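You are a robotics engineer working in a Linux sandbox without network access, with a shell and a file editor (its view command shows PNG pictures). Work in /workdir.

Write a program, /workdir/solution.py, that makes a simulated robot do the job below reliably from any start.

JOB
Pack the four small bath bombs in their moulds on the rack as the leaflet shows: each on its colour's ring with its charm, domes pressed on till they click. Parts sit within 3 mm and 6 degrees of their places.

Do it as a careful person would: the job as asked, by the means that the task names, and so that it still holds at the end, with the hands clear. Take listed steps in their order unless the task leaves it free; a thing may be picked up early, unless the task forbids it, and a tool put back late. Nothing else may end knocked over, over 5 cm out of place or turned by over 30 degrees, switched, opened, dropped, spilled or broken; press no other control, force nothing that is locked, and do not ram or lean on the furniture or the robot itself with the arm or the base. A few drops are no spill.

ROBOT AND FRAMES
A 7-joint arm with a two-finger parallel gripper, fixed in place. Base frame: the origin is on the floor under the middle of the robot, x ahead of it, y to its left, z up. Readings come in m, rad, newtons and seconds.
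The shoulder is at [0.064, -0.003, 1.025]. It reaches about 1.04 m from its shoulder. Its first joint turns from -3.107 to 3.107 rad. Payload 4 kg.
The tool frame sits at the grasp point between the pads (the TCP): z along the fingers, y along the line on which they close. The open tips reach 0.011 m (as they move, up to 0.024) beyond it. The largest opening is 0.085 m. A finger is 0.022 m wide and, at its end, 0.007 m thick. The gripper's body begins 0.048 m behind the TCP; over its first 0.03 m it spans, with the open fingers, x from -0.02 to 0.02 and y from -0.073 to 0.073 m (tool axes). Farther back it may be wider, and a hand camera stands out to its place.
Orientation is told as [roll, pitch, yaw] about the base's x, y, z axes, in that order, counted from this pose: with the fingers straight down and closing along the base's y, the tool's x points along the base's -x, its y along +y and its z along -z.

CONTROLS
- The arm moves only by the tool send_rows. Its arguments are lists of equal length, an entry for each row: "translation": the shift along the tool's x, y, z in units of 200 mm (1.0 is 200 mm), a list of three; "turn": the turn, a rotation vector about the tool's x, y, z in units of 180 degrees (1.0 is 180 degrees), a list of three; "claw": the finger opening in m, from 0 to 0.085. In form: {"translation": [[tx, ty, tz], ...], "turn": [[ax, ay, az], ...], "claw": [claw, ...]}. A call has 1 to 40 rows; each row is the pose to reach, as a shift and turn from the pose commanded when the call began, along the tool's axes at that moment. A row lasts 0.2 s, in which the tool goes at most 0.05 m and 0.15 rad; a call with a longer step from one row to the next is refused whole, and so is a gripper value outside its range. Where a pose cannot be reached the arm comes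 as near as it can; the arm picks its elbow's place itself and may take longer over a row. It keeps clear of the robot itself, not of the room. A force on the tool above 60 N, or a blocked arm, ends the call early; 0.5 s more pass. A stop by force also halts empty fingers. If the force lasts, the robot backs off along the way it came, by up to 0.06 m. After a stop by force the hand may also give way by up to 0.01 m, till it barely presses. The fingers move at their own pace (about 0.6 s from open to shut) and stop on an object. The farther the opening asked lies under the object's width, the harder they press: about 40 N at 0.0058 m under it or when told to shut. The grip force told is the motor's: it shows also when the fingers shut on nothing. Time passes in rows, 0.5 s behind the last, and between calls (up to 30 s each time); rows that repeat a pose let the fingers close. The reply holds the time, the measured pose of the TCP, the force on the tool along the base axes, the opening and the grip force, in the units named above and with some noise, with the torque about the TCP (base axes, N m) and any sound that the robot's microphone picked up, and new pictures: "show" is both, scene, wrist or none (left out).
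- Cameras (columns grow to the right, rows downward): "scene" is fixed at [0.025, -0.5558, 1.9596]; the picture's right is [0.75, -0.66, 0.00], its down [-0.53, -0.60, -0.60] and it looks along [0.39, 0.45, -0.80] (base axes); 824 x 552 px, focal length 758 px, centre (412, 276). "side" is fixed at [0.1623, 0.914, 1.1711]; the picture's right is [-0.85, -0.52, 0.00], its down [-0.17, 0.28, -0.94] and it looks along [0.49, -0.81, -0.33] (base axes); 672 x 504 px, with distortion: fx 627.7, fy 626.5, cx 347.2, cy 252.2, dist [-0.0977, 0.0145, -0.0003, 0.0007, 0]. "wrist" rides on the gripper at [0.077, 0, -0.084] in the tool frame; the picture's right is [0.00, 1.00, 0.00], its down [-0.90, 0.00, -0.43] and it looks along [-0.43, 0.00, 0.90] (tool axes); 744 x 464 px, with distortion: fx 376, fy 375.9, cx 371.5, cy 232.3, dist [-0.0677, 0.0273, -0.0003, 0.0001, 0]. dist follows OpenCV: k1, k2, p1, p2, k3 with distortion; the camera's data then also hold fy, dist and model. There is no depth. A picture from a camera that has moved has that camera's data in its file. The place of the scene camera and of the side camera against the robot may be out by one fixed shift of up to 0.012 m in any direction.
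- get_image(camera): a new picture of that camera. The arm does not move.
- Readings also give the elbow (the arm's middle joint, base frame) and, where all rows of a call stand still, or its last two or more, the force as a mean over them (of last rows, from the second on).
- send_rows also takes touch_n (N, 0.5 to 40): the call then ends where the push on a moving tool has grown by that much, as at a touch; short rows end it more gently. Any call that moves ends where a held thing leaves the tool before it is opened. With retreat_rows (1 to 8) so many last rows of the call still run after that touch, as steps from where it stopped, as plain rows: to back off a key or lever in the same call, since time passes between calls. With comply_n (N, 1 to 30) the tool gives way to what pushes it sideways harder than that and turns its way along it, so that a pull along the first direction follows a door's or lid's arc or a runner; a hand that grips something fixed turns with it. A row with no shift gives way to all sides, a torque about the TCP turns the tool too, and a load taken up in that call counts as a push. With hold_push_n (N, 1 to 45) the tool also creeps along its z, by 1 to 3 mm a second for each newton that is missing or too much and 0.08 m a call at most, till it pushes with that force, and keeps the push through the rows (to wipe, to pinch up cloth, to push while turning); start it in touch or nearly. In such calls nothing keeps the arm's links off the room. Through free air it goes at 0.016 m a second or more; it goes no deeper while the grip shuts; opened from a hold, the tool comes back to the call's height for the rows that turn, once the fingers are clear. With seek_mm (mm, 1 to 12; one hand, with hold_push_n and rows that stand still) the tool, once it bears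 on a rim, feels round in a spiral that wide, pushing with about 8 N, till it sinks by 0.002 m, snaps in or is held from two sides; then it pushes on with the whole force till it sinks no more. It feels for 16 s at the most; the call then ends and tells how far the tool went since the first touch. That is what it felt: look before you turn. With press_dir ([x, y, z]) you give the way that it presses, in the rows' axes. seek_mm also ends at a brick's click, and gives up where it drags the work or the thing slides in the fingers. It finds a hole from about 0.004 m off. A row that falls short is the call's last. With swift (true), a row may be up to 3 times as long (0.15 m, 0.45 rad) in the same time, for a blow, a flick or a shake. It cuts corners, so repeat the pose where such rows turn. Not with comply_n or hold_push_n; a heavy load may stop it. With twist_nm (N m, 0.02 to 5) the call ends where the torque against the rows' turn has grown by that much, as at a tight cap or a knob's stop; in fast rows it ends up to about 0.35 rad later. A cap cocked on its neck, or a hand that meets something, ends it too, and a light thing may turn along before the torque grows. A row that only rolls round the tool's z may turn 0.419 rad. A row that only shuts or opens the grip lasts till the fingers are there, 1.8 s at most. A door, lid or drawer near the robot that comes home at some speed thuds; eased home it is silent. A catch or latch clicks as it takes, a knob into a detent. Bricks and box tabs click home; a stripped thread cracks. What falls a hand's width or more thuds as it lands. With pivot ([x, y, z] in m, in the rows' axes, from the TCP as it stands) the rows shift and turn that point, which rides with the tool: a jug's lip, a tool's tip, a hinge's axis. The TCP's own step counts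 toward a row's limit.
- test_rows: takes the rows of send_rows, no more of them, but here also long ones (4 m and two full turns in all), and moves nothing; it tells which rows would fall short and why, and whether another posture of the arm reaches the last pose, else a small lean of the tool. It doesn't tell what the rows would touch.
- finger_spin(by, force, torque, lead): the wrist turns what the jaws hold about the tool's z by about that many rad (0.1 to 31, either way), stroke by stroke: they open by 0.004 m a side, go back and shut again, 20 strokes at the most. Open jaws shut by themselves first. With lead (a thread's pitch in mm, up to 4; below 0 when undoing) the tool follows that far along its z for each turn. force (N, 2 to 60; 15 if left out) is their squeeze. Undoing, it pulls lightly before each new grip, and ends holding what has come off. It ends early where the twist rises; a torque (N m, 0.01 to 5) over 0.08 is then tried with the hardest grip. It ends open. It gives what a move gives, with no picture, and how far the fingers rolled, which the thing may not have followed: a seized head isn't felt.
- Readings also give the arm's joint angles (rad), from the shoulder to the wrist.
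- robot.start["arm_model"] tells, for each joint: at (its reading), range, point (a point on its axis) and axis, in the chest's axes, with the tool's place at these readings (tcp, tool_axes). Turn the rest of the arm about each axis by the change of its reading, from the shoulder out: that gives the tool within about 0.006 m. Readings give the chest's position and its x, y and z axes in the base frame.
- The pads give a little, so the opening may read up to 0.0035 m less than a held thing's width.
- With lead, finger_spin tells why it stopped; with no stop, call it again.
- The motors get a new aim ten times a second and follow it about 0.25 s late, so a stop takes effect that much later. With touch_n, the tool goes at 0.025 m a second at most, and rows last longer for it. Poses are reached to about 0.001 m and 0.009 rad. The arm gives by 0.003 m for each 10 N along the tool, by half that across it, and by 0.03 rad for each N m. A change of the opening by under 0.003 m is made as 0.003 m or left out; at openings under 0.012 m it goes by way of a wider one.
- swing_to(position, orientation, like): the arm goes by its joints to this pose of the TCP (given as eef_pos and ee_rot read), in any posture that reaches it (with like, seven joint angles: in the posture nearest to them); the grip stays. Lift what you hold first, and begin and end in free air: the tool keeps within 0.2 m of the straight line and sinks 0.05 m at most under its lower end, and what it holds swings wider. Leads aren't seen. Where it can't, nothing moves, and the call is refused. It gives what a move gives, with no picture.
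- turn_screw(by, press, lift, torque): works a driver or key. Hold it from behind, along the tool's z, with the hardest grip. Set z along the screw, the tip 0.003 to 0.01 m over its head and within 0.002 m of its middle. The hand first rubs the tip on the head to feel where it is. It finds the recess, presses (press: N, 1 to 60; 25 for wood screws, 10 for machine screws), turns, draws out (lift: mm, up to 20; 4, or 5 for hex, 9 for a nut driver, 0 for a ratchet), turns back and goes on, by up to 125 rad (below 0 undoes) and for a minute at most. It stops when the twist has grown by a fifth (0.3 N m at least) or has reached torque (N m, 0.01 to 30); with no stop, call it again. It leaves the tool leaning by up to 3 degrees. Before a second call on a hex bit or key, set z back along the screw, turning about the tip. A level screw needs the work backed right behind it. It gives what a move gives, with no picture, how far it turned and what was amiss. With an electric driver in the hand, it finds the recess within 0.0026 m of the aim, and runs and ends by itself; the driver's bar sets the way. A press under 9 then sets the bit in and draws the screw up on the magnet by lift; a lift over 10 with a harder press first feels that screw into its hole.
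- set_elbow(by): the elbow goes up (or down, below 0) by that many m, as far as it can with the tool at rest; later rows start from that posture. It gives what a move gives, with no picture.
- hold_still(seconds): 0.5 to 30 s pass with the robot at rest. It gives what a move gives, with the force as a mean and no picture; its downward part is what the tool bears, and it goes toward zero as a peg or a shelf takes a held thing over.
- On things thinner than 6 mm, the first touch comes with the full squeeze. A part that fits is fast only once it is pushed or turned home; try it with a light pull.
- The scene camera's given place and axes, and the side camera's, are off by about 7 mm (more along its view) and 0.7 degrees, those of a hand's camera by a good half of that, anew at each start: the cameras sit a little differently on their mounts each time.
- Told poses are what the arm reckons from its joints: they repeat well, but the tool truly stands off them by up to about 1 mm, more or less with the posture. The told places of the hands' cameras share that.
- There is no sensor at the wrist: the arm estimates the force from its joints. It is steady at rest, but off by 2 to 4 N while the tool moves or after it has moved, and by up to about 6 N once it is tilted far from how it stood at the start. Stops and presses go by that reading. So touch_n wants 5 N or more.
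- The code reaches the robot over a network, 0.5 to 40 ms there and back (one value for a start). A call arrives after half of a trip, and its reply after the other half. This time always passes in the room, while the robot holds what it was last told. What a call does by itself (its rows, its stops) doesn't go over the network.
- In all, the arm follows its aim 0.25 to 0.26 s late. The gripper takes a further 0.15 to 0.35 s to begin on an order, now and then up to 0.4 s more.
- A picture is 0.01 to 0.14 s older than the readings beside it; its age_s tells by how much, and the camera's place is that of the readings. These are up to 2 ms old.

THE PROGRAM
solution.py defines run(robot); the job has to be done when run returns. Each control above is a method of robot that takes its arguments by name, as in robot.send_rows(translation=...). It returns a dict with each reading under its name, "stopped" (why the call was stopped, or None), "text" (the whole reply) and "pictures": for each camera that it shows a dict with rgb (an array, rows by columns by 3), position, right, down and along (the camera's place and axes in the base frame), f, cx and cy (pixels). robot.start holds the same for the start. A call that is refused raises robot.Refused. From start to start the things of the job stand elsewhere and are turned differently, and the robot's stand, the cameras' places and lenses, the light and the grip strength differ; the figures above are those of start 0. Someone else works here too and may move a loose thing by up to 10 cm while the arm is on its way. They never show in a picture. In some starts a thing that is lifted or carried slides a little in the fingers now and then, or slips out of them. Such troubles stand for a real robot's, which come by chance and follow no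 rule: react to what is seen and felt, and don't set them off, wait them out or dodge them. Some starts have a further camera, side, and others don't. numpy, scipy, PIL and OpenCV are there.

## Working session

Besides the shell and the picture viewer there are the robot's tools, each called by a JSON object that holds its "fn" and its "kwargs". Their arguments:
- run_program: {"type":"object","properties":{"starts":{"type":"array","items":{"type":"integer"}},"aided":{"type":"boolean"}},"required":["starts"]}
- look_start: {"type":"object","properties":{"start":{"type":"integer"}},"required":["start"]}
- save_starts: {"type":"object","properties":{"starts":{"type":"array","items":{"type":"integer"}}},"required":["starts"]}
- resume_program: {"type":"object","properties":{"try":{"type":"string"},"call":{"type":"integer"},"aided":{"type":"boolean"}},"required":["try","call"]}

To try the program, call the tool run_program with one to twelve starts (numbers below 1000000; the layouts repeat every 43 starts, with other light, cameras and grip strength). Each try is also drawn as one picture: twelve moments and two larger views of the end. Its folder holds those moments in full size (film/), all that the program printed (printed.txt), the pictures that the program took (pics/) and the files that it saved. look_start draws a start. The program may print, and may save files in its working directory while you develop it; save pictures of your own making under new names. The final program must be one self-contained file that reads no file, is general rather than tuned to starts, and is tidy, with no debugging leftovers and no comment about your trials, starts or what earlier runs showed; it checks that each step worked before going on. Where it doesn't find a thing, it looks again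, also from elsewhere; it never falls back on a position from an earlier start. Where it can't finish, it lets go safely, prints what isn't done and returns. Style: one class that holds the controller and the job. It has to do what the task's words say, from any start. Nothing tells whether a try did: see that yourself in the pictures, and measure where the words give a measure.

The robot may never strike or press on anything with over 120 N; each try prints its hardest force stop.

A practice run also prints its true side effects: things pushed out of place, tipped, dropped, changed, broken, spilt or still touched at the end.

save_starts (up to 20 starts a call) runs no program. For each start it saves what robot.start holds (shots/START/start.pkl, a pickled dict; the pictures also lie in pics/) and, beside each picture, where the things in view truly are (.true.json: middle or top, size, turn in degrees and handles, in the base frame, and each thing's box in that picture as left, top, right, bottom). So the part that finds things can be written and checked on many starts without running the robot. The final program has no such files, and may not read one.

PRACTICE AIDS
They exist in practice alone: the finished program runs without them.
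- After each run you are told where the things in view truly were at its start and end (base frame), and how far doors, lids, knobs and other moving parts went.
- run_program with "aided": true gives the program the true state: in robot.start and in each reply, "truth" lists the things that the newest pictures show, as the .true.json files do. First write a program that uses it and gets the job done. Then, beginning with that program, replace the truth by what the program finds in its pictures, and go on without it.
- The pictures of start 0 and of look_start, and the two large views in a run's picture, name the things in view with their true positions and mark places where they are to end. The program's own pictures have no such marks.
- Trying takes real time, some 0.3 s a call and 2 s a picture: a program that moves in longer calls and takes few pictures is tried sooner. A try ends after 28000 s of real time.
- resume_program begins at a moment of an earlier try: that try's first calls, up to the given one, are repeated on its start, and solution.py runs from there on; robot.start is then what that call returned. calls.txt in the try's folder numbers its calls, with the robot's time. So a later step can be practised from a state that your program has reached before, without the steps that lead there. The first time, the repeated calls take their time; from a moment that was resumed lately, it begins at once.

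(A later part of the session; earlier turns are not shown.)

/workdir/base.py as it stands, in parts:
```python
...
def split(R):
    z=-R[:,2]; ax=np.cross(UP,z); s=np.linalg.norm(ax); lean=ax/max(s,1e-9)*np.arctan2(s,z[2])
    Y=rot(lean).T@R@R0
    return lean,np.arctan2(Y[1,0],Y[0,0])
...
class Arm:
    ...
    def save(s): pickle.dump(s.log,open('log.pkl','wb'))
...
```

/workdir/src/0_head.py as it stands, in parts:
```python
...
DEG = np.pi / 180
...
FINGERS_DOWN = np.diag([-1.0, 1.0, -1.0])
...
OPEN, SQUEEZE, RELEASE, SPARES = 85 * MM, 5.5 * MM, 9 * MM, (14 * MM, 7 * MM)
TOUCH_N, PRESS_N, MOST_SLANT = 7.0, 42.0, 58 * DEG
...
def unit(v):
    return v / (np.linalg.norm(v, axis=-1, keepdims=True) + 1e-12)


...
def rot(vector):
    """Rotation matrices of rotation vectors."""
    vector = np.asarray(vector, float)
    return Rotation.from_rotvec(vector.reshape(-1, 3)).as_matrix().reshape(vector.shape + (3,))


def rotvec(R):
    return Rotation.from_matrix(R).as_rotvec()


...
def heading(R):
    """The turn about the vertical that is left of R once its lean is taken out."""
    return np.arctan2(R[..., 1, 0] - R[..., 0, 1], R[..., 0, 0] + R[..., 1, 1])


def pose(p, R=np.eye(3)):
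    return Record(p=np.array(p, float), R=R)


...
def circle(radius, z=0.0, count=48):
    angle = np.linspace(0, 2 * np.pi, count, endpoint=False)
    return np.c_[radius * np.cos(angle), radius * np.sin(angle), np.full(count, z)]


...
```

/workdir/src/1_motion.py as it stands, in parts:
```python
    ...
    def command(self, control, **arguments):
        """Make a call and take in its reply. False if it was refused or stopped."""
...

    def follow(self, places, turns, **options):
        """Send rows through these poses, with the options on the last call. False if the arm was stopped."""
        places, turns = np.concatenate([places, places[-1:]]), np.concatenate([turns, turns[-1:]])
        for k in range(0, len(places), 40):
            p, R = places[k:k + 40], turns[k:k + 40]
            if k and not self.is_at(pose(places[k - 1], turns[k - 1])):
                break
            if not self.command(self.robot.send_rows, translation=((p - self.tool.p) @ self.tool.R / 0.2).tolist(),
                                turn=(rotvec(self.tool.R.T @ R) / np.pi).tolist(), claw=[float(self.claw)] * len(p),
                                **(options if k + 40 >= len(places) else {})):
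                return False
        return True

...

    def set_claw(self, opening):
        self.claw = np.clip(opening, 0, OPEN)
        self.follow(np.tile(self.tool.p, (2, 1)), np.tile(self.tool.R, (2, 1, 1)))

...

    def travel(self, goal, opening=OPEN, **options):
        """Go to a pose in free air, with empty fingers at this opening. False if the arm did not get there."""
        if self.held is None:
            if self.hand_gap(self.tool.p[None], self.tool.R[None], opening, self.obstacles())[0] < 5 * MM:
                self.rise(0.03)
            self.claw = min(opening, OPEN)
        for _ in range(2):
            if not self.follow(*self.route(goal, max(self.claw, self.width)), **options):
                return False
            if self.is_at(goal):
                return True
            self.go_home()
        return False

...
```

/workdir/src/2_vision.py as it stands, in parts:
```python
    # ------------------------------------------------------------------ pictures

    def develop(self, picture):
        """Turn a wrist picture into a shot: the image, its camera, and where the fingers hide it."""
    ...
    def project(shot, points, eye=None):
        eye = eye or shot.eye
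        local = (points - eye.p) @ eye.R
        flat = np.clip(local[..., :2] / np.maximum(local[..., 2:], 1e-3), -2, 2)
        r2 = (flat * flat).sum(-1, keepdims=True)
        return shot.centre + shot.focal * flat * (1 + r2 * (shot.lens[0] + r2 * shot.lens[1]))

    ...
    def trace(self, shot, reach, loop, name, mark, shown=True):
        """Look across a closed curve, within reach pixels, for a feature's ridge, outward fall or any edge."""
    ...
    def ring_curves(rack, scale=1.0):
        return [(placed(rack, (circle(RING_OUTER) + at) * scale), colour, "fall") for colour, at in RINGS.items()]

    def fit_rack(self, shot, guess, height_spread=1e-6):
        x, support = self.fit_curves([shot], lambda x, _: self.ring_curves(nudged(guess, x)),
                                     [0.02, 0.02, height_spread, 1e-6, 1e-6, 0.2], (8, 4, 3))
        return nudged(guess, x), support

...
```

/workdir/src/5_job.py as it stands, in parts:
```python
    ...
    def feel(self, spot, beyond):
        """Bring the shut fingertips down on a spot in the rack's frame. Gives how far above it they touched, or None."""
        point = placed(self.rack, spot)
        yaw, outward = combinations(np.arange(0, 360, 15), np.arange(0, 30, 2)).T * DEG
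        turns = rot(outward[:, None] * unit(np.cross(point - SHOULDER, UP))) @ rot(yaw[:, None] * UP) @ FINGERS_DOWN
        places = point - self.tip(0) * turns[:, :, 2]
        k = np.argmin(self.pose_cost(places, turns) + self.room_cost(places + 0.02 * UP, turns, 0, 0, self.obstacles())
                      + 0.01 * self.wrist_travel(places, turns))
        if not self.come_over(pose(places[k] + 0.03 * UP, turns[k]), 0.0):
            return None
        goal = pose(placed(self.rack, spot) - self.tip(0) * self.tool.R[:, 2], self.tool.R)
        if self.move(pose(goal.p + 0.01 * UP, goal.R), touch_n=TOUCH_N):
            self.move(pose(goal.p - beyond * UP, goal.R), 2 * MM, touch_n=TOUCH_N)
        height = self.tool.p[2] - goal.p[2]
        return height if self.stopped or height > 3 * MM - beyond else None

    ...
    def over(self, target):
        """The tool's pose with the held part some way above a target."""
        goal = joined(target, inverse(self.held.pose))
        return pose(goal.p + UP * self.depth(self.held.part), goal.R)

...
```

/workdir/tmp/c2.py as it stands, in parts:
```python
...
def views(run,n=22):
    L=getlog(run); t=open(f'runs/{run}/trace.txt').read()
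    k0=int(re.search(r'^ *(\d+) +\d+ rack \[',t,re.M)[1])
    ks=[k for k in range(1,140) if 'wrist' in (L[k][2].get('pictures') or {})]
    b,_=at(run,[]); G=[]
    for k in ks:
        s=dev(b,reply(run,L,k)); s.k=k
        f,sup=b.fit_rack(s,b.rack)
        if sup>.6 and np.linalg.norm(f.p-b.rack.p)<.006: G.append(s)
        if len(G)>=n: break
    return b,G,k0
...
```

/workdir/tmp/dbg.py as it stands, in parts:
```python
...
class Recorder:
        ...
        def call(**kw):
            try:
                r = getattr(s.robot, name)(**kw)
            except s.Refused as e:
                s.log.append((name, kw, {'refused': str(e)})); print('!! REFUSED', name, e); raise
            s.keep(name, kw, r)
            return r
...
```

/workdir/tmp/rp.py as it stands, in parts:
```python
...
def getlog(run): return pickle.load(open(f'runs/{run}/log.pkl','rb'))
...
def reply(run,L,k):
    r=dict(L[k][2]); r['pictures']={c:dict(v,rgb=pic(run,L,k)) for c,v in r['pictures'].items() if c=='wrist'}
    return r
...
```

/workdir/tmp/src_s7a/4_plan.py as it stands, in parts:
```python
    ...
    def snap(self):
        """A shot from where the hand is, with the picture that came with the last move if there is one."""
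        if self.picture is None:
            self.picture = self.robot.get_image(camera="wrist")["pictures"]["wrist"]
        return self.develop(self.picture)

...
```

```bash
cd /workdir; for s in 119 117 109 123 91; do echo == $s; grep -E "mount|feel|inspect|set down|rack (True|False)|home|stock|at grasp" runs/028_start$s/trace.txt | cut -c1-150 | grep -v "^ *[0-9] \|^ 1[0-2] .*rack True"; done | head -150
```

```text
== 119
 12    34   mount 3 1.0 [-1.3,-6.2,-8.0,-0.4,3.5,-3.8,0.0,-0.3,-0.1,0.2,0.2,0.2,0.0]
 12    34   mount 3 1.0 [-1.3,-6.2,-8.1,-0.4,3.5,-3.8,-0.0,-0.3,-0.1,0.2,0.2,0.2,0.0]
 14    46   rack True [-3.0,2.9,-0.0]
 15    49   rack True [0.9,-0.3,-0.0]
 16    53   rack True [1.4,-0.6,-0.0]
 18    59   rack True [0.4,-2.1,-0.0]
 20    65   rack True [-1.5,-1.3,0.0]
 21    69   rack True [1.1,1.9,-0.0]
 21    69   mount 11 0.95 [-0.0,-4.4,-9.1,-0.5,-1.7,-1.1,0.0,-2.6,-2.9,2.0,2.9,-1.1,0.0]
 21    69   mount 11 0.95 [-0.0,-4.4,-9.1,-0.5,-1.7,-1.1,0.0,-2.6,-2.9,2.0,2.9,-1.1,0.0]
 24    78   feel -0.4 [-0.1,-0.2,-0.4] lean 0 [-0.4 -0.6  3. ]
 24    78   mount 11 0.95 [0.0,-4.6,-8.7,-0.8,-1.9,-0.8,0.0,-2.4,-3.1,1.8,3.0,-1.2,0.0]
 25    82 rack [663.5,33.9,757.8] -88.2 table 739.8 mount [0.0,-4.6,-8.7,-0.8,-1.9,-0.8,0.0,-2.4,-3.1,1.8,3.0,-1.2,0.0] white [228.5 200.  178.5] leaf
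 27    88 stock [608.5,-266.1,739.8] tray None
 29   101 stock [583.5,323.9,739.8] tray [635.4,311.9,749.8]
 31   113   inspect True 2 cup [621.0,-110.6,756.7] t0.3 | err [2.0,-0.6,-1.3] t0 support=0.94 agreement=0.85 sure=1.00 n0
 33   118   at grasp True [-0.3,0.2,0.2] support=1.00 agreement=1.00 sure=1.00 n0 cup [621.0,-110.6,756.7] t0.3 | err [2.0,-0.6,-1.3] t0
 40   135   set down True [0.2,0.1,-0.2]
 44   144   inspect True 2 cup [708.3,-7.0,764.6] t0.2 | err [2.3,-0.0,-0.4] t0 support=0.65 agreement=0.66 sure=1.00 n0
 46   151   inspect True 2 cup [595.1,-188.6,757.2] t0.5 | err [1.1,-0.6,-0.8] t0 support=1.00 agreement=1.00 sure=1.00 n0
 48   157   at grasp True [0.1,-0.8,-0.4] support=0.81 agreement=0.78 sure=1.00 n0 cup [595.1,-188.6,757.2] t0.5 | err [1.1,-0.6,-0.8] t0
 54   168   set down True [0.2,-0.5,-0.8]
 58   179   inspect True 2 cup [705.5,77.9,764.1] t0.6 | err [1.5,-1.1,-0.9] t0 support=0.82 agreement=0.77 sure=1.00 n0
 60   186   inspect True 2 cup [620.2,-285.1,756.8] t0.6 | err [1.2,-1.1,-1.2] t0 support=1.00 agreement=1.00 sure=1.00 n0
 62   191   at grasp True [0.2,0.6,0.3] support=1.00 agreement=1.00 sure=1.00 n0 cup [620.2,-285.1,756.8] t0.6 | err [1.2,-1.1,-1.2] t0
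 69   208   set down True [0.2,-0.1,-0.1]
 73   216   inspect True 2 cup [622.0,-10.1,765.0] t0.2 | err [2.0,-0.1,-0.0] t0 support=0.94 agreement=0.94 sure=1.00 n0
 75   223   inspect True 2 cup [620.7,-371.6,758.0] t0.5 | err [1.7,-0.6,-0.0] t0 support=0.96 agreement=0.96 sure=1.00 n0
 77   228   at grasp True [-0.3,-1.1,-1.2] support=0.79 agreement=0.74 sure=1.00 n0 cup [620.7,-371.6,758.0] t0.5 | err [1.7,-0.6,-0.0] t0
 83   240   set down True [0.3,-0.2,0.2]
 87   250   inspect True 2 cup [619.7,76.1,764.0] t0.8 | err [1.7,0.1,-1.0] t0 support=0.89 agreement=0.86 sure=1.00 n0
 89   256   rack True [0.1,-0.8,-0.0]
 89   256   home
== 117
 12    33   mount 9 1.0 [1.4,1.1,7.6,1.4,2.6,6.0,0.0,0.4,-0.2,1.7,-0.2,-1.3,-0.0]
 12    33   mount 9 1.0 [1.4,1.1,7.6,1.4,2.6,6.0,0.0,0.4,-0.2,1.7,-0.2,-1.3,-0.0]
 15    44   feel -0.7 [0.6,0.3,-0.7] lean 0 [0.3 1.9 1.2]
 15    44   mount 9 1.0 [1.4,1.1,7.7,1.5,2.5,5.9,0.0,1.1,-0.5,1.3,-0.2,-1.3,0.0]
 16    47 rack [718.0,-52.9,757.6] -86.1 table 739.6 mount [1.4,1.1,7.7,1.5,2.5,5.9,0.0,1.1,-0.5,1.3,-0.2,-1.3,0.0] white [158. 155. 149.] leaflet [74
 18    53 stock [663.0,-352.9,739.6] tray None
 20    66 stock [638.0,237.1,739.6] tray [635.2,210.0,749.6]
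 22    77   inspect True 2 cup [619.0,-210.0,757.9] t0.1 | err [-0.0,-0.0,-0.1] t0 support=0.93 agreement=0.84 sure=1.00 n0
 24    82   at grasp True [0.1,0.2,-0.2] support=0.83 agreement=0.83 sure=1.00 n0 cup [619.0,-210.0,757.9] t0.1 | err [-0.0,-0.0,-0.1] t0
 30    97   set down True [-0.2,-0.1,-0.6]
 34   106   inspect True 2 cup [764.1,-92.4,764.7] t0.7 | err [1.1,-0.4,-0.3] t0 support=0.78 agreement=0.75 sure=1.00 n0
 36   112   inspect True 2 cup [619.4,-296.5,757.5] t0.1 | err [0.4,0.5,-0.5] t0 support=0.93 agreement=0.90 sure=1.00 n0
 38   118   at grasp True [-0.1,-1.3,-0.4] support=0.89 agreement=0.88 sure=1.00 n0 cup [619.4,-296.5,757.5] t0.1 | err [0.4,0.5,-0.5] t0
 42   128   set down True [0.1,-0.2,0.3]
 46   138   inspect True 2 cup [757.8,-5.8,765.0] t0.4 | err [-0.2,0.2,0.0] t0 support=1.00 agreement=0.99 sure=1.00 n0
 48   145   inspect True 2 cup [619.4,-383.6,757.6] t0.6 | err [0.4,0.4,-0.4] t0 support=0.97 agreement=0.98 sure=1.00 n0
 50   151   at grasp True [-0.8,-1.3,-0.5] support=0.78 agreement=0.81 sure=1.00 n0 cup [619.4,-383.6,757.6] t0.6 | err [0.4,0.4,-0.4] t0
 54   161   set down True [1.2,-0.0,0.4]
 58   172   inspect True 2 cup [679.1,-97.5,764.7] t0.5 | err [1.1,-0.5,-0.3] t0 support=0.81 agreement=0.78 sure=1.00 n0
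 60   179 stock [672.2,-12.2,739.6] tray [635.2,210.0,749.6]
 62   189 stock [663.0,-352.2,739.6] tray [635.2,210.0,749.6]
 64   198   inspect True 2 cup [611.1,-491.3,757.4] t0.9 | err [0.1,-0.3,-0.6] t0 support=0.73 agreement=0.71 sure=1.00 n0
 66   204   at grasp True [-0.1,-0.2,0.4] support=0.72 agreement=0.74 sure=1.00 n0 cup [611.1,-491.3,757.4] t0.9 | err [0.1,-0.3,-0.6] t0
 70   217   set down True [-0.5,0.6,0.4]
 74   226   inspect True 2 cup [671.7,-11.9,765.3] t0.1 | err [-0.3,0.1,0.3] t0 support=1.00 agreement=1.00 sure=1.00 n0
 76   233   home
== 109
 12    36   mount 9 1.0 [-2.7,1.4,1.1,3.7,-2.3,11.1,0.0,0.4,-0.1,0.3,-0.0,-1.4,-0.1]
 12    36   mount 9 1.0 [-2.7,1.4,1.1,3.7,-2.3,11.1,0.0,0.4,-0.1,0.3,-0.0,-1.4,-0.1]
 15    46   feel -0.4 [0.2,0.4,-0.4] lean 0 [-0.4  0.8  0.2]
 15    46   mount 9 1.0 [-2.7,1.3,1.3,3.7,-2.3,11.0,0.0,0.6,-0.3,-0.0,0.0,-1.5,-0.1]
 16    49 rack [536.6,-46.9,757.4] -89.4 table 739.4 mount [-2.7,1.3,1.3,3.7,-2.3,11.0,0.0,0.6,-0.3,-0.0,0.0,-1.5,-0.1] white [145. 140. 130.] leaflet
 18    56 stock [481.6,-346.9,739.4] tray None
 20    70 stock [456.6,243.1,739.4] tray [479.0,209.7,749.4]
 22    80   inspect True 2 cup [469.7,-208.8,758.0] t0.4 | err [0.7,1.2,0.0] t0 support=1.00 agreement=1.00 sure=1.00 n0
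 24    86   at grasp True [0.1,-0.1,-0.5] support=0.88 agreement=0.88 sure=1.00 n0 cup [469.7,-208.8,758.0] t0.4 | err [0.7,1.2,0.0] t0
 30   102   set down True [0.0,0.3,0.1]
 34   114   inspect True 2 cup [580.0,-88.2,765.4] t0.8 | err [-0.0,0.8,0.4] t0 support=0.99 agreement=0.99 sure=1.00 n0
 36   120   inspect True 2 cup [469.3,-295.9,757.5] t0.3 | err [0.3,1.1,-0.5] t0 support=1.00 agreement=1.00 sure=1.00 n0
 38   127   at grasp True [0.5,-1.0,-0.6] support=0.79 agreement=0.79 sure=1.00 n0 cup [469.3,-295.9,757.5] t0.3 | err [0.3,1.1,-0.5] t0
 43   138   set down True [0.4,0.5,0.4]
 47   148   inspect True 2 cup [579.9,-1.6,764.6] t1.8 | err [0.9,1.4,-0.4] t0 support=0.76 agreement=0.74 sure=1.00 n0
 49   155   inspect True 2 cup [467.3,-407.5,757.6] t0.2 | err [0.3,0.5,-0.4] t0 support=1.00 agreement=1.00 sure=1.00 n0
 51   161   at grasp True [0.6,-0.3,0.0] support=0.97 agreement=0.97 sure=1.00 n0 cup [467.3,-407.5,757.6] t0.2 | err [0.3,0.5,-0.4] t0
 54   172   rack True [-0.1,-1.4,0.0]
 58   178   set down True [0.3,0.7,0.9]
 61   185   rack True [0.1,1.0,0.0]
 62   193   inspect True 2 cup [494.4,-90.6,764.1] t0.4 | err [0.4,0.4,-0.9] t0 support=0.95 agreement=0.95 sure=1.00 n0
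 63   195   home
 68   212   inspect True 2 cup [446.9,-492.8,757.4] t0.3 | err [-0.1,0.2,-0.6] t0 support=0.99 agreement=0.97 sure=1.00 n0
 70   218   at grasp True [0.2,-0.8,-0.7] support=0.90 agreement=0.88 sure=1.00 n0 cup [446.9,-492.8,757.4] t0.3 | err [-0.1,0.2,-0.6] t0
 75   230   set down True [0.6,0.9,0.3]
 79   240   inspect True 2 cup [493.3,-3.4,764.9] t0.1 | err [0.3,0.6,-0.1] t0 support=0.99 agreement=0.95 sure=1.00 n0
 81   245   home
== 123
 12    48   mount 9 0.99 [-3.2,2.3,11.6,4.2,-8.1,0.7,-0.0,-0.5,0.4,-0.6,-0.2,-0.2,-0.0]
 12    48   mount 9 0.99 [-3.2,2.3,11.6,4.2,-8.1,0.7,-0.0,-0.5,0.4,-0.6,-0.2,-0.2,-0.0]
 15    58   feel -0.2 [-0.3,0.1,-0.2] lean 0 [ 0.3 -0.7  0.7]
 15    58   mount 9 0.99 [-3.1,2.3,11.7,4.2,-8.1,0.7,-0.0,-0.3,0.3,-0.6,-0.2,-0.3,-0.0]
 16    61 rack [655.6,50.9,757.3] -90.0 table 739.3 mount [-3.1,2.3,11.7,4.2,-8.1,0.7,-0.0,-0.3,0.3,-0.6,-0.2,-0.3,-0.0] white [176. 177. 169.] leafle
 18    67 stock [600.6,-249.1,739.3] tray None
 20    80 stock [575.6,340.9,739.3] tray [585.7,309.8,749.3]
 22    90   inspect True 2 cup [557.6,-106.0,757.7] t1.0 | err [0.6,-0.0,-0.3] t0 support=0.95 agreement=0.93 sure=1.00 n0
 24    95   at grasp True [0.4,0.4,-0.2] support=0.76 agreement=0.76 sure=1.00 n0 cup [557.6,-106.0,757.7] t1.0 | err [0.6,-0.0,-0.3] t0
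 28   109   set down True [-0.2,0.2,-0.0]
 32   118   inspect True 2 cup [698.8,94.1,764.9] t0.3 | err [0.8,1.1,-0.1] t0 support=1.00 agreement=1.00 sure=1.00 n0
 34   124   inspect True 2 cup [560.6,-192.6,757.2] t0.3 | err [0.6,0.4,-0.8] t0 support=1.00 agreement=1.00 sure=1.00 n0
 36   129   at grasp True [0.4,-0.9,-0.4] support=0.83 agreement=0.83 sure=1.00 n0 cup [560.6,-192.6,757.2] t0.3 | err [0.6,0.4,-0.8] t0
 42   142   set down True [-0.1,-0.6,0.1]
 46   152   inspect True 2 cup [699.1,6.8,764.1] t0.2 | err [1.1,0.8,-0.9] t0 support=0.85 agreement=0.78 sure=1.00 n0
 48   158   inspect True 2 cup [562.5,-279.6,757.7] t0.2 | err [0.5,0.4,-0.3] t0 support=1.00 agreement=1.00 sure=1.00 n0
 50   164   at grasp True [0.7,0.4,-0.5] support=0.92 agreement=0.93 sure=1.00 n0 cup [562.5,-279.6,757.7] t0.2 | err [0.5,0.4,-0.3] t0
 53   176   rack True [1.5,-0.4,0.0]
 55   180   set down False [-0.8,0.7,4.8]
 56   181   rack True [-1.1,0.4,0.0]
 60   187   set down True [-0.1,-0.0,0.6]
 64   195   inspect True 2 cup [613.0,93.1,764.5] t0.4 | err [1.0,1.1,-0.5] t0 support=1.00 agreement=1.00 sure=1.00 n0
 66   203   inspect True 2 cup [545.0,-380.6,757.9] t0.2 | err [1.0,0.4,-0.1] t0 support=1.00 agreement=1.00 sure=1.00 n0
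 68   209   at grasp True [0.1,-0.5,-1.1] support=0.87 agreement=0.81 sure=1.00 n0 cup [545.0,-380.6,757.9] t0.2 | err [1.0,0.4,-0.1] t0
 73   220   set down True [0.6,0.0,0.1]
 77   228   inspect True 2 cup [613.2,7.1,764.8] t0.3 | err [1.2,0.1,-0.2] t0 support=0.98 agreement=0.97 sure=1.00 n0
 79   234   home
== 91
 12    50   mount 9 1.0 [-1.8,0.3,4.2,-9.1,5.7,-4.8,0.0,-0.8,0.5,1.5,-1.1,0.1,-0.0]
 12    50   mount 9 1.0 [-1.8,0.3,4.2,-9.1,5.7,-4.8,0.0,-0.8,0.5,1.5,-1.1,0.1,-0.0]
 15    59   feel -0.4 [-0.4,0.2,-0.4] lean 0 [ 0.  -1.5  1.4]
 15    59   mount 9 1.0 [-1.8,0.2,4.4,-9.2,5.7,-4.9,-0.0,-0.8,0.4,1.7,-1.0,-0.0,-0.0]
 16    62 rack [605.2,48.9,757.6] -90.1 table 739.6 mount [-1.8,0.2,4.4,-9.2,5.7,-4.9,-0.0,-0.8,0.4,1.7,-1.0,-0.0,-0.0] white [182. 172. 161.] leaflet
 18    68 stock [550.2,-251.1,739.6] tray None
 20    81 stock [525.2,338.9,739.6] tray [519.0,312.8,749.6]
 22    91   inspect True 2 cup [519.0,-110.6,757.9] t0.3 | err [-0.0,-0.6,-0.1] t0 support=1.00 agreement=1.00 sure=1.00 n0
 24    96   at grasp True [0.4,0.5,-0.1] support=0.66 agreement=0.65 sure=1.00 n0 cup [519.0,-110.6,757.9] t0.3 | err [-0.0,-0.6,-0.1] t0
 29   111   set down True [0.2,0.5,1.7]
 33   121   inspect True 2 cup [648.8,92.4,765.2] t0.7 | err [-0.2,-0.6,0.2] t0 support=1.00 agreement=0.94 sure=1.00 n0
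 35   126   inspect True 2 cup [519.2,-196.9,758.3] t0.7 | err [0.2,0.1,0.3] t0 support=1.00 agreement=1.00 sure=1.00 n0
 37   132   at grasp True [0.5,-0.9,-0.9] support=0.94 agreement=0.94 sure=1.00 n0 cup [519.2,-196.9,758.3] t0.7 | err [0.2,0.1,0.3] t0
 41   143   set down True [0.2,-0.5,0.5]
 45   152   inspect True 2 cup [648.8,5.6,765.5] t0.2 | err [0.8,-0.4,0.5] t0 support=0.95 agreement=0.88 sure=1.00 n0
 47   159   inspect True 2 cup [519.5,-283.8,757.7] t0.9 | err [0.5,0.2,-0.3] t0 support=1.00 agreement=1.00 sure=1.00 n0
 49   165   at grasp True [-0.2,-0.8,-0.4] support=0.88 agreement=0.88 sure=1.00 n0 cup [519.5,-283.8,757.7] t0.9 | err [0.5,0.2,-0.3] t0
 54   176   set down True [-0.0,0.1,-0.6]
 58   185   inspect True 2 cup [563.1,92.2,765.3] t0.2 | err [0.1,-0.8,0.3] t0 support=1.00 agreement=1.00 sure=1.00 n0
 60   192   inspect True 2 cup [519.4,-371.0,758.2] t0.4 | err [0.4,-0.0,0.2] t0 support=0.99 agreement=0.98 sure=1.00 n0
 62   198   at grasp True [-0.2,-0.7,-0.6] support=0.78 agreement=0.77 sure=1.00 n0 cup [519.4,-371.0,758.2] t0.4 | err [0.4,-0.0,0.2] t0
 68   210   set down True [-0.1,-0.0,0.1]
 72   219   inspect True 2 cup [562.6,6.0,765.2] t0.1 | err [0.6,-1.0,0.2] t0 support=1.00 agreement=1.00 sure=1.00 n0
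 74   225   home
```

```bash
cd /workdir; cat > tmp/c5.py <<'E'
from tmp.t11 import *
ims=[]
for run,k in (('028_start123',53),('028_start123',56),('028_start109',54),('028_start109',61)):
    b,(s,)=at(run,[k]); f,sup=b.fit_rack(s,b.rack); print(run,k,np.round((f.p-b.rack.p)*1e3,1),round(heading(b.rack.R.T@f.R)/DEG,2),round(sup,2))
    im=s.raw.copy()
    for c in b.ring_curves(f):
        t=b.trace(s,3,*c); 
        for p,q,ok in zip(t.pixels,b.project(s,c[0]),t.found):
            if ok: cv2.circle(im,p.round().astype(int),2,(0,0,0) if np.linalg.norm(p-q)<1 else (255,0,0),-1)
    ims.append(im)
Image.fromarray(np.vstack([np.hstack(ims[:2]),np.hstack(ims[2:])])).save('tmp/a.png')
E
python -m tmp.c5
```

```text
028_start123 53 [ 1.5 -0.9  0. ] 0.11 0.6
028_start123 56 [ 0.4 -0.5 -0. ] 0.09 0.65
028_start109 54 [ 0.1 -0.5  0. ] 0.15 0.76
028_start109 61 [0.2 0.5 0. ] 0.03 0.96
```

View /workdir/tmp/a.png

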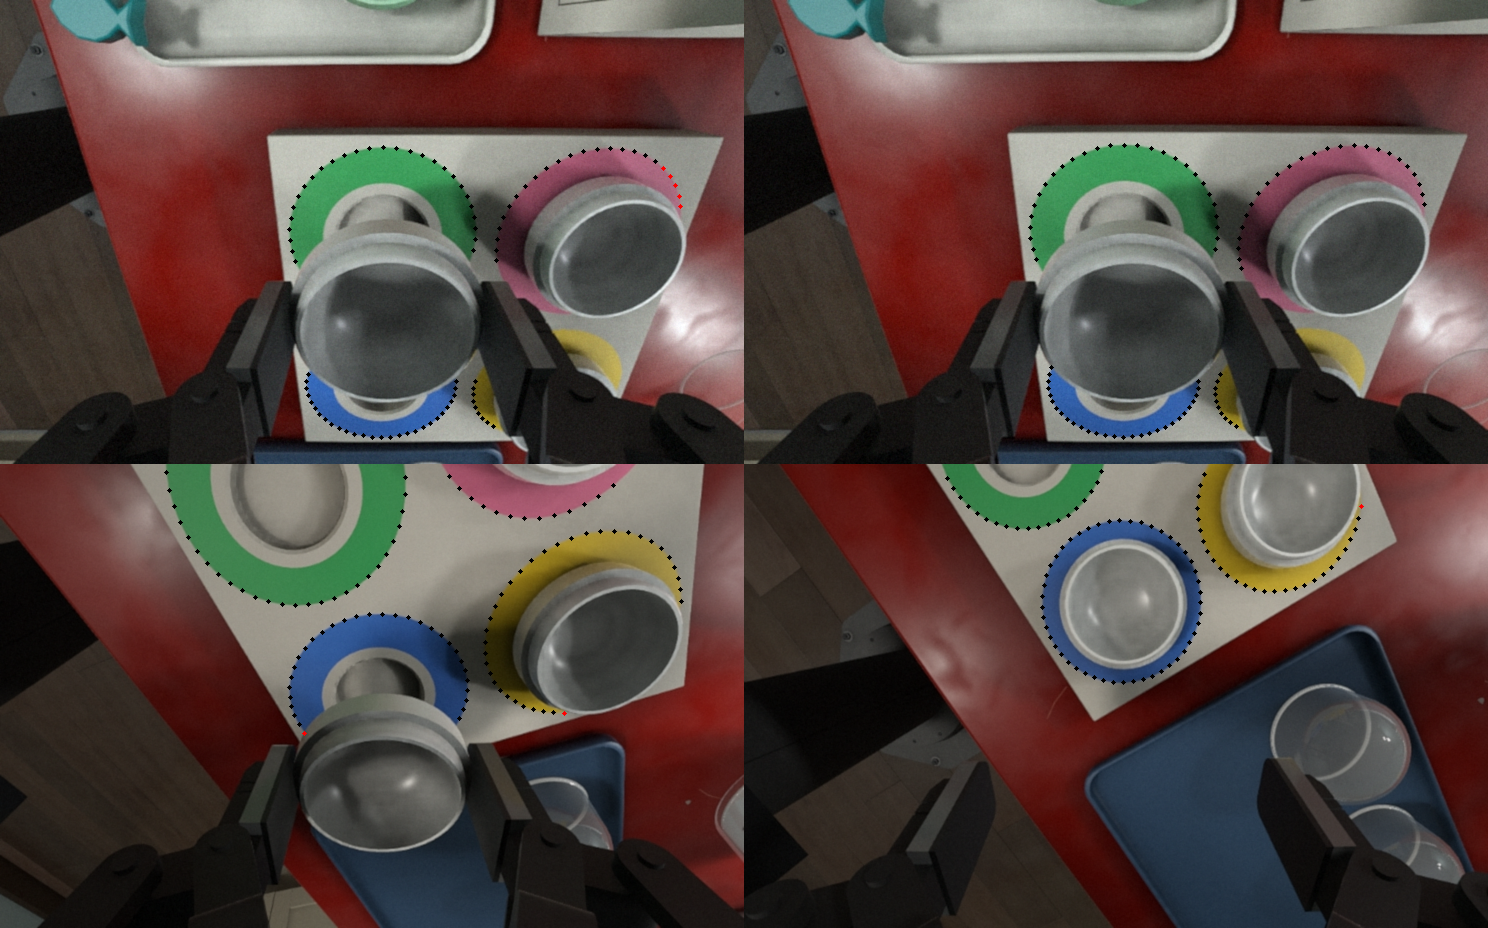

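```bash
cd /workdir; cat > tmp/c6.py <<'E'
# rack error in single shots against the last motion and the picture's age
from tmp.t11 import *
import glob,sys,re
rows=[]
for run in [r.split('/')[-1] for g in sys.argv[1:] for r in sorted(glob.glob('runs/'+g))]:
    L=getlog(run); b,_=at(run,[]); t=open(f'runs/{run}/trace.txt').read(); k0=int(re.search(r'^ *(\d+) +\d+ rack \[',t,re.M)[1])
    for k in range(k0,min(len(L),95)):
        n,kw,r=L[k]
        if n!='send_rows' or 'wrist' not in (r.get('pictures') or {}): continue
        s=dev(b,reply(run,L,k)); f,sup=b.fit_rack(s,b.rack)
        if sup<.5 or np.linalg.norm(f.p-b.rack.p)>.005: continue
        R0=Rotation.from_euler('xyz',L[k-1][2]['ee_rot']).as_matrix()@FINGERS_DOWN
        T=np.array(kw['translation'])*.2@R0.T; W=rot(np.array(kw['turn'])*np.pi)
        g=np.array(L[k-1][2]['eef_pos'])+T[-1]
        j=max(-len(T),-7); v=(T[-1]-T[j]); w=rotvec(R0@W[-1]@W[j].T@R0.T); u=v+np.cross(w,b.rack.p-s.tool.p)
        e=(f.p-b.rack.p)[:2]*1e3
        print(run[4:],k,len(T),'age',r['pictures']['wrist']['age_s'],'dur',round(r['time']-L[k-1][2]['time'],1),'err',np.round(e,1),'motion',np.round(u[:2]*1e3),'along',round(e@unit(u[:2]),2),'poserr',np.round((r['eef_pos']-g)*1e3,1))
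E
python -m tmp.c6 028_start123 028_start109 028_start119
```

```text
start123 20 12 age 0.095 dur 3.0 err [-0.1 -0.5] motion [ 54. -44.] along 0.27 poserr [0.5 0.7 0.6]
start123 21 17 age 0.092 dur 7.5 err [ 0.1 -0.8] motion [  15. -117.] along 0.78 poserr [ 0.   0.3 -0.1]
start123 26 37 age 0.114 dur 7.9 err [-0. -0.] motion [30.  2.] along -0.03 poserr [ 0.1  0.  -1.2]
start123 31 12 age 0.087 dur 3.4 err [ 0.  -0.3] motion [ 7. 19.] along -0.25 poserr [-0.3  0.1  0.1]
start123 32 10 age 0.116 dur 2.7 err [ 0.5 -0.2] motion [-75. -28.] along -0.4 poserr [-0.5  0.5  0.3]
start123 38 19 age 0.107 dur 4.3 err [-0.2 -0.4] motion [94. 45.] along -0.35 poserr [-0.  -0.1 -0.8]
start123 45 7 age 0.107 dur 2.5 err [-0.1 -0.6] motion [-40.   1.] along 0.07 poserr [-0.6  0.5  0.5]
start123 46 21 age 0.099 dur 4.9 err [-0.1 -0.4] motion [-8. -6.] along 0.29 poserr [ 0.2  0.  -0.1]
start123 53 1 age 0.113 dur 0.7 err [ 1.5 -0.9] motion [-0.  0.] along -0.0 poserr [ 1.1 -0.5  1. ]
start123 56 6 age 0.092 dur 1.7 err [ 0.4 -0.5] motion [ 1. -1.] along 0.62 poserr [-0.3 -0.8  0.2]
start123 63 9 age 0.104 dur 2.7 err [-0.  -0.4] motion [ -7. -38.] along 0.43 poserr [ 0.2  0.5 -0.3]
start123 64 8 age 0.104 dur 2.3 err [ 0.3 -0.3] motion [89. -0.] along 0.25 poserr [-0.4 -0.3 -0.1]
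start123 70 18 age 0.108 dur 4.1 err [-0.3 -0.6] motion [34. 80.] along -0.66 poserr [ 0.3  0.9 -1.4]
start123 76 10 age 0.085 dur 3.1 err [-0.  -0.7] motion [-36.   2.] along -0.02 poserr [-0.2  0.1  0.4]
start123 77 8 age 0.108 dur 2.3 err [ 0.1 -0.4] motion [ 78. -45.] along 0.26 poserr [-0.1  0.1 -0.7]
start123 78 7 age 0.087 dur 2.1 err [ 0.2 -0.4] motion [-0. 65.] along -0.4 poserr [ 0.2 -0.3  0.4]
start123 79 16 age 0.114 dur 3.8 err [ 0.2 -0.3] motion [25. -4.] along 0.23 poserr [-0.2 -0.2 -0.3]
start109 17 13 age 0.104 dur 4.0 err [-0.2  0.6] motion [  29. -110.] along -0.64 poserr [-0.1 -0.5 -0.3]
start109 19 29 age 0.092 dur 10.5 err [-0.3  2.2] motion [ 85. 104.] along 1.5 poserr [2.1 0.4 2.6]
start109 21 19 age 0.097 dur 8.2 err [0.4 0.9] motion [  29. -128.] along -0.85 poserr [-0.2  0.  -0.2]
start109 22 8 age 0.098 dur 2.2 err [0.1 1. ] motion [90.  0.] along 0.06 poserr [-0.7  0.  -0.4]
start109 26 38 age 0.084 dur 8.2 err [0.1 0.6] motion [58. -3.] along 0.03 poserr [ 0.3 -0.4 -0.5]
start109 33 13 age 0.095 dur 3.7 err [0.  0.8] motion [ 10. -15.] along -0.67 poserr [0.  0.  0.5]
start109 34 20 age 0.109 dur 4.7 err [-0.3  0.3] motion [ 77. -10.] along -0.33 poserr [-0.7 -0.  -0.5]
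start109 40 19 age 0.104 dur 4.3 err [-0.   0.7] motion [67. 60.] along 0.46 poserr [ 0.7 -0.1  0.2]
start109 46 13 age 0.087 dur 3.7 err [0.1 0.9] motion [-32.  15.] along 0.25 poserr [0.2 0.1 0.1]
start109 47 9 age 0.088 dur 2.5 err [-0.1  0.9] motion [-46. -38.] along -0.5 poserr [-0.4  0.  -0. ]
start109 54 2 age 0.111 dur 0.9 err [ 0.1 -0.5] motion [ 0. -0.] along 0.0 poserr [ 0.2 -0.5 -0.5]
start109 61 9 age 0.112 dur 3.2 err [0.2 0.5] motion [ -0. -28.] along -0.5 poserr [-0.5  0.8 -0.4]
start109 62 36 age 0.101 dur 8.0 err [0.  0.9] motion [ 3. 24.] along 0.93 poserr [-0.5 -0.8  0.1]
start109 63 39 age 0.098 dur 1.9 err [-0.7  0.9] motion [130.  -0.] along -0.74 poserr [-121.5  538.1  -18.2]
start109 72 20 age 0.093 dur 4.6 err [-0.3  0.2] motion [-6. 89.] along 0.18 poserr [-1.3  0.6 -0.4]
start109 78 16 age 0.087 dur 4.4 err [0.  0.2] motion [1. 7.] along 0.22 poserr [-0.3  0.6 -0.1]
start109 79 8 age 0.101 dur 2.3 err [0.  0.2] motion [ 88. -11.] along -0.03 poserr [-0.1 -0.8 -0.1]
start109 80 8 age 0.092 dur 2.3 err [-0.3  0.3] motion [ -7. -47.] along -0.26 poserr [ 0.1  0.2 -0.3]
start109 81 11 age 0.083 dur 2.9 err [ 0.2 -0.1] motion [-53.  14.] along -0.23 poserr [ 0.3  0.5 -0.1]
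start119 26 13 age 0.099 dur 3.7 err [ 0.4 -1. ] motion [  9. -97.] along 1.0 poserr [ 0.7 -0.3  0. ]
start119 27 10 age 0.098 dur 2.5 err [-0.3 -2.6] motion [   5. -100.] along 2.59 poserr [-0.1 -0.3  0.4]
start119 28 28 age 0.106 dur 10.0 err [-0.2  4.2] motion [ 89. 107.] along 3.09 poserr [-3.1 -0.  -2.9]
start119 29 12 age 0.121 dur 3.0 err [0.1 2.2] motion [ 52. -43.] along -1.33 poserr [-0.1 -0.3 -0.6]
start119 30 15 age 0.125 dur 7.9 err [0.3 0. ] motion [  10. -115.] along 0.02 poserr [-0.7  0.1  0.5]
start119 31 18 age 0.103 dur 4.1 err [-0.6 -0.5] motion [ 16. -19.] along 0.02 poserr [0.6 0.3 0.6]
start119 36 2 age 0.128 dur 0.9 err [0.2 0.2] motion [-0. -0.] along -0.0 poserr [-0.1  0.8  0.4]
start119 43 11 age 0.109 dur 3.1 err [0.2 0.4] motion [9. 8.] along 0.45 poserr [-0.1 -0.1 -0. ]
start119 44 10 age 0.125 dur 2.7 err [0.2 0.1] motion [-63. -12.] along -0.24 poserr [-0.6  0.1 -0.1]
start119 50 18 age 0.112 dur 4.2 err [0.4 0.5] motion [11. 83.] along 0.57 poserr [-0.7  0.5  1.2]
start119 57 7 age 0.102 dur 2.6 err [0.1 0.4] motion [-42.   4.] along -0.02 poserr [-0.1  0.5 -0.4]
start119 58 21 age 0.122 dur 4.8 err [-0.2  0.4] motion [-39.  -6.] along 0.12 poserr [ 0.2  0.  -0.4]
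start119 65 1 age 0.099 dur 0.7 err [-0.1  0.3] motion [ 0. -0.] along -0.0 poserr [-0.4 -0.4 -0.2]
start119 72 10 age 0.118 dur 3.0 err [0.1 0.3] motion [ 20. -33.] along -0.24 poserr [-0.7  0.5  0.4]
start119 73 10 age 0.123 dur 2.7 err [0.4 0.3] motion [-71.  40.] along -0.22 poserr [0.8 0.  0.3]
start119 79 19 age 0.115 dur 4.3 err [0.2 0.5] motion [-16.  87.] along 0.48 poserr [-0.1  0.5  0. ]
start119 86 10 age 0.123 dur 3.0 err [0.1 0.8] motion [-35.  -7.] along -0.29 poserr [-0.  -0.2 -0.6]
start119 87 16 age 0.105 dur 3.8 err [-0.4  0.4] motion [-45. -39.] along 0.04 poserr [0.3 0.7 0.1]
start119 88 11 age 0.1 dur 2.9 err [ 0.3 -0. ] motion [ 78. -41.] along 0.3 poserr [-0.6 -0.4  0.3]
start119 89 10 age 0.099 dur 2.7 err [ 0.2 -0.1] motion [-67.  28.] along -0.23 poserr [-0.1  0.7  0.7]
```

```bash
cd /workdir; grep -n 'show=\|\.picture' src/*.py; python - <<'E'
from tmp.rp import *
import glob
for run in sorted(glob.glob('runs/02[5-8]*')):
    L=getlog(run.split('/')[-1])
    g=[(n,list(r.keys())) for n,kw,r in L if n=='get_image']
    if g: print(run,g[0]); break
E
```

```text
src/1_motion.py:17:        self.picture = (reply.get("pictures") or {}).get("wrist")
src/1_motion.py:18:        if self.picture is not None:
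src/1_motion.py:19:            self.offsets.append(self.picture["position"] - (reply["eef_pos"] + R @ CAMERA_AT))
src/1_motion.py:42:            self.stopped, self.picture = f"refused: {refusal}", None
src/4_plan.py:31:        self.travel(pose(places[k], turns[k]), show="wrist")
src/4_plan.py:36:        if self.picture is None:
src/4_plan.py:37:            self.picture = self.robot.get_image(camera="wrist")["pictures"]["wrist"]
src/4_plan.py:38:        return self.develop(self.picture)
src/5_job.py:7:                             rot(UP * yaw * DEG) @ rot([0, 5 * DEG, 0]) @ FINGERS_DOWN), show="wrist")
src/5_job.py:71:            if not self.travel(joined(self.rack, local), opening, show="wrist"):
src/5_job.py:255:        self.move(goal, 5 * MM, touch_n=TOUCH_N, show="wrist")
src/5_job.py:309:            if self.holding() and self.travel(self.over(target), show="wrist") and self.holding():
```

```bash
cd /workdir; python - <<'E'
from tmp.ed import sub
sub('src/4_plan.py','self.travel(pose(places[k], turns[k]), show="wrist")','self.travel(pose(places[k], turns[k]))')
sub('src/4_plan.py','''        """A shot from where the hand is, with the picture that came with the last move if there is one."""
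        if self.picture is None:
            self.picture = self.robot.get_image(camera="wrist")["pictures"]["wrist"]
        return self.develop(self.picture)''','''        """A shot from where the hand is, once it has come to rest."""
        still = [[0.0, 0.0, 0.0]]
        self.command(self.robot.send_rows, translation=still, turn=still, claw=[float(self.claw)], show="wrist")
        return self.develop(self.picture or self.robot.get_image(camera="wrist")["pictures"]["wrist"])''')
sub('src/5_job.py','@ FINGERS_DOWN), show="wrist")','@ FINGERS_DOWN))')
sub('src/5_job.py','opening, show="wrist")','opening)')
sub('src/5_job.py','touch_n=TOUCH_N, show="wrist")','touch_n=TOUCH_N)')
sub('src/5_job.py','self.travel(self.over(target), show="wrist")','self.travel(self.over(target))')
sub('src/1_motion.py','def travel(self, goal, opening=OPEN, **options):','def travel(self, goal, opening=OPEN):')
sub('src/1_motion.py','max(self.claw, self.width)), **options):','max(self.claw, self.width))):')
sub('src/1_motion.py','''    def follow(self, places, turns, **options):
        """Send rows through these poses, with the options on the last call. False if the arm was stopped."""''','''    def follow(self, places, turns, **options):
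        """Send rows through these poses. False if the arm was stopped."""''')
sub('src/1_motion.py','''claw=[float(self.claw)] * len(p),
                                **(options if k + 40 >= len(places) else {})):''','''claw=[float(self.claw)] * len(p),
                                **options):''')
E
sed -n '/def follow/,/return True/p' src/1_motion.py; python -m tmp.mk dbg && python -m tmp.smoke 027_start119 100 | tail -5; rm -f trace.txt log.pkl
```

```text
    def follow(self, places, turns, **options):
        """Send rows through these poses. False if the arm was stopped."""
        places, turns = np.concatenate([places, places[-1:]]), np.concatenate([turns, turns[-1:]])
        for k in range(0, len(places), 40):
            p, R = places[k:k + 40], turns[k:k + 40]
            if k and not self.is_at(pose(places[k - 1], turns[k - 1])):
                break
            if not self.command(self.robot.send_rows, translation=((p - self.tool.p) @ self.tool.R / 0.2).tolist(),
                                turn=(rotvec(self.tool.R.T @ R) / np.pi).tolist(), claw=[float(self.claw)] * len(p),
                                **options):
                return False
        return True
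1802 lines

EVENTS
  6    15   home
packed 0 calls 9 pics 6 time 24.4
```

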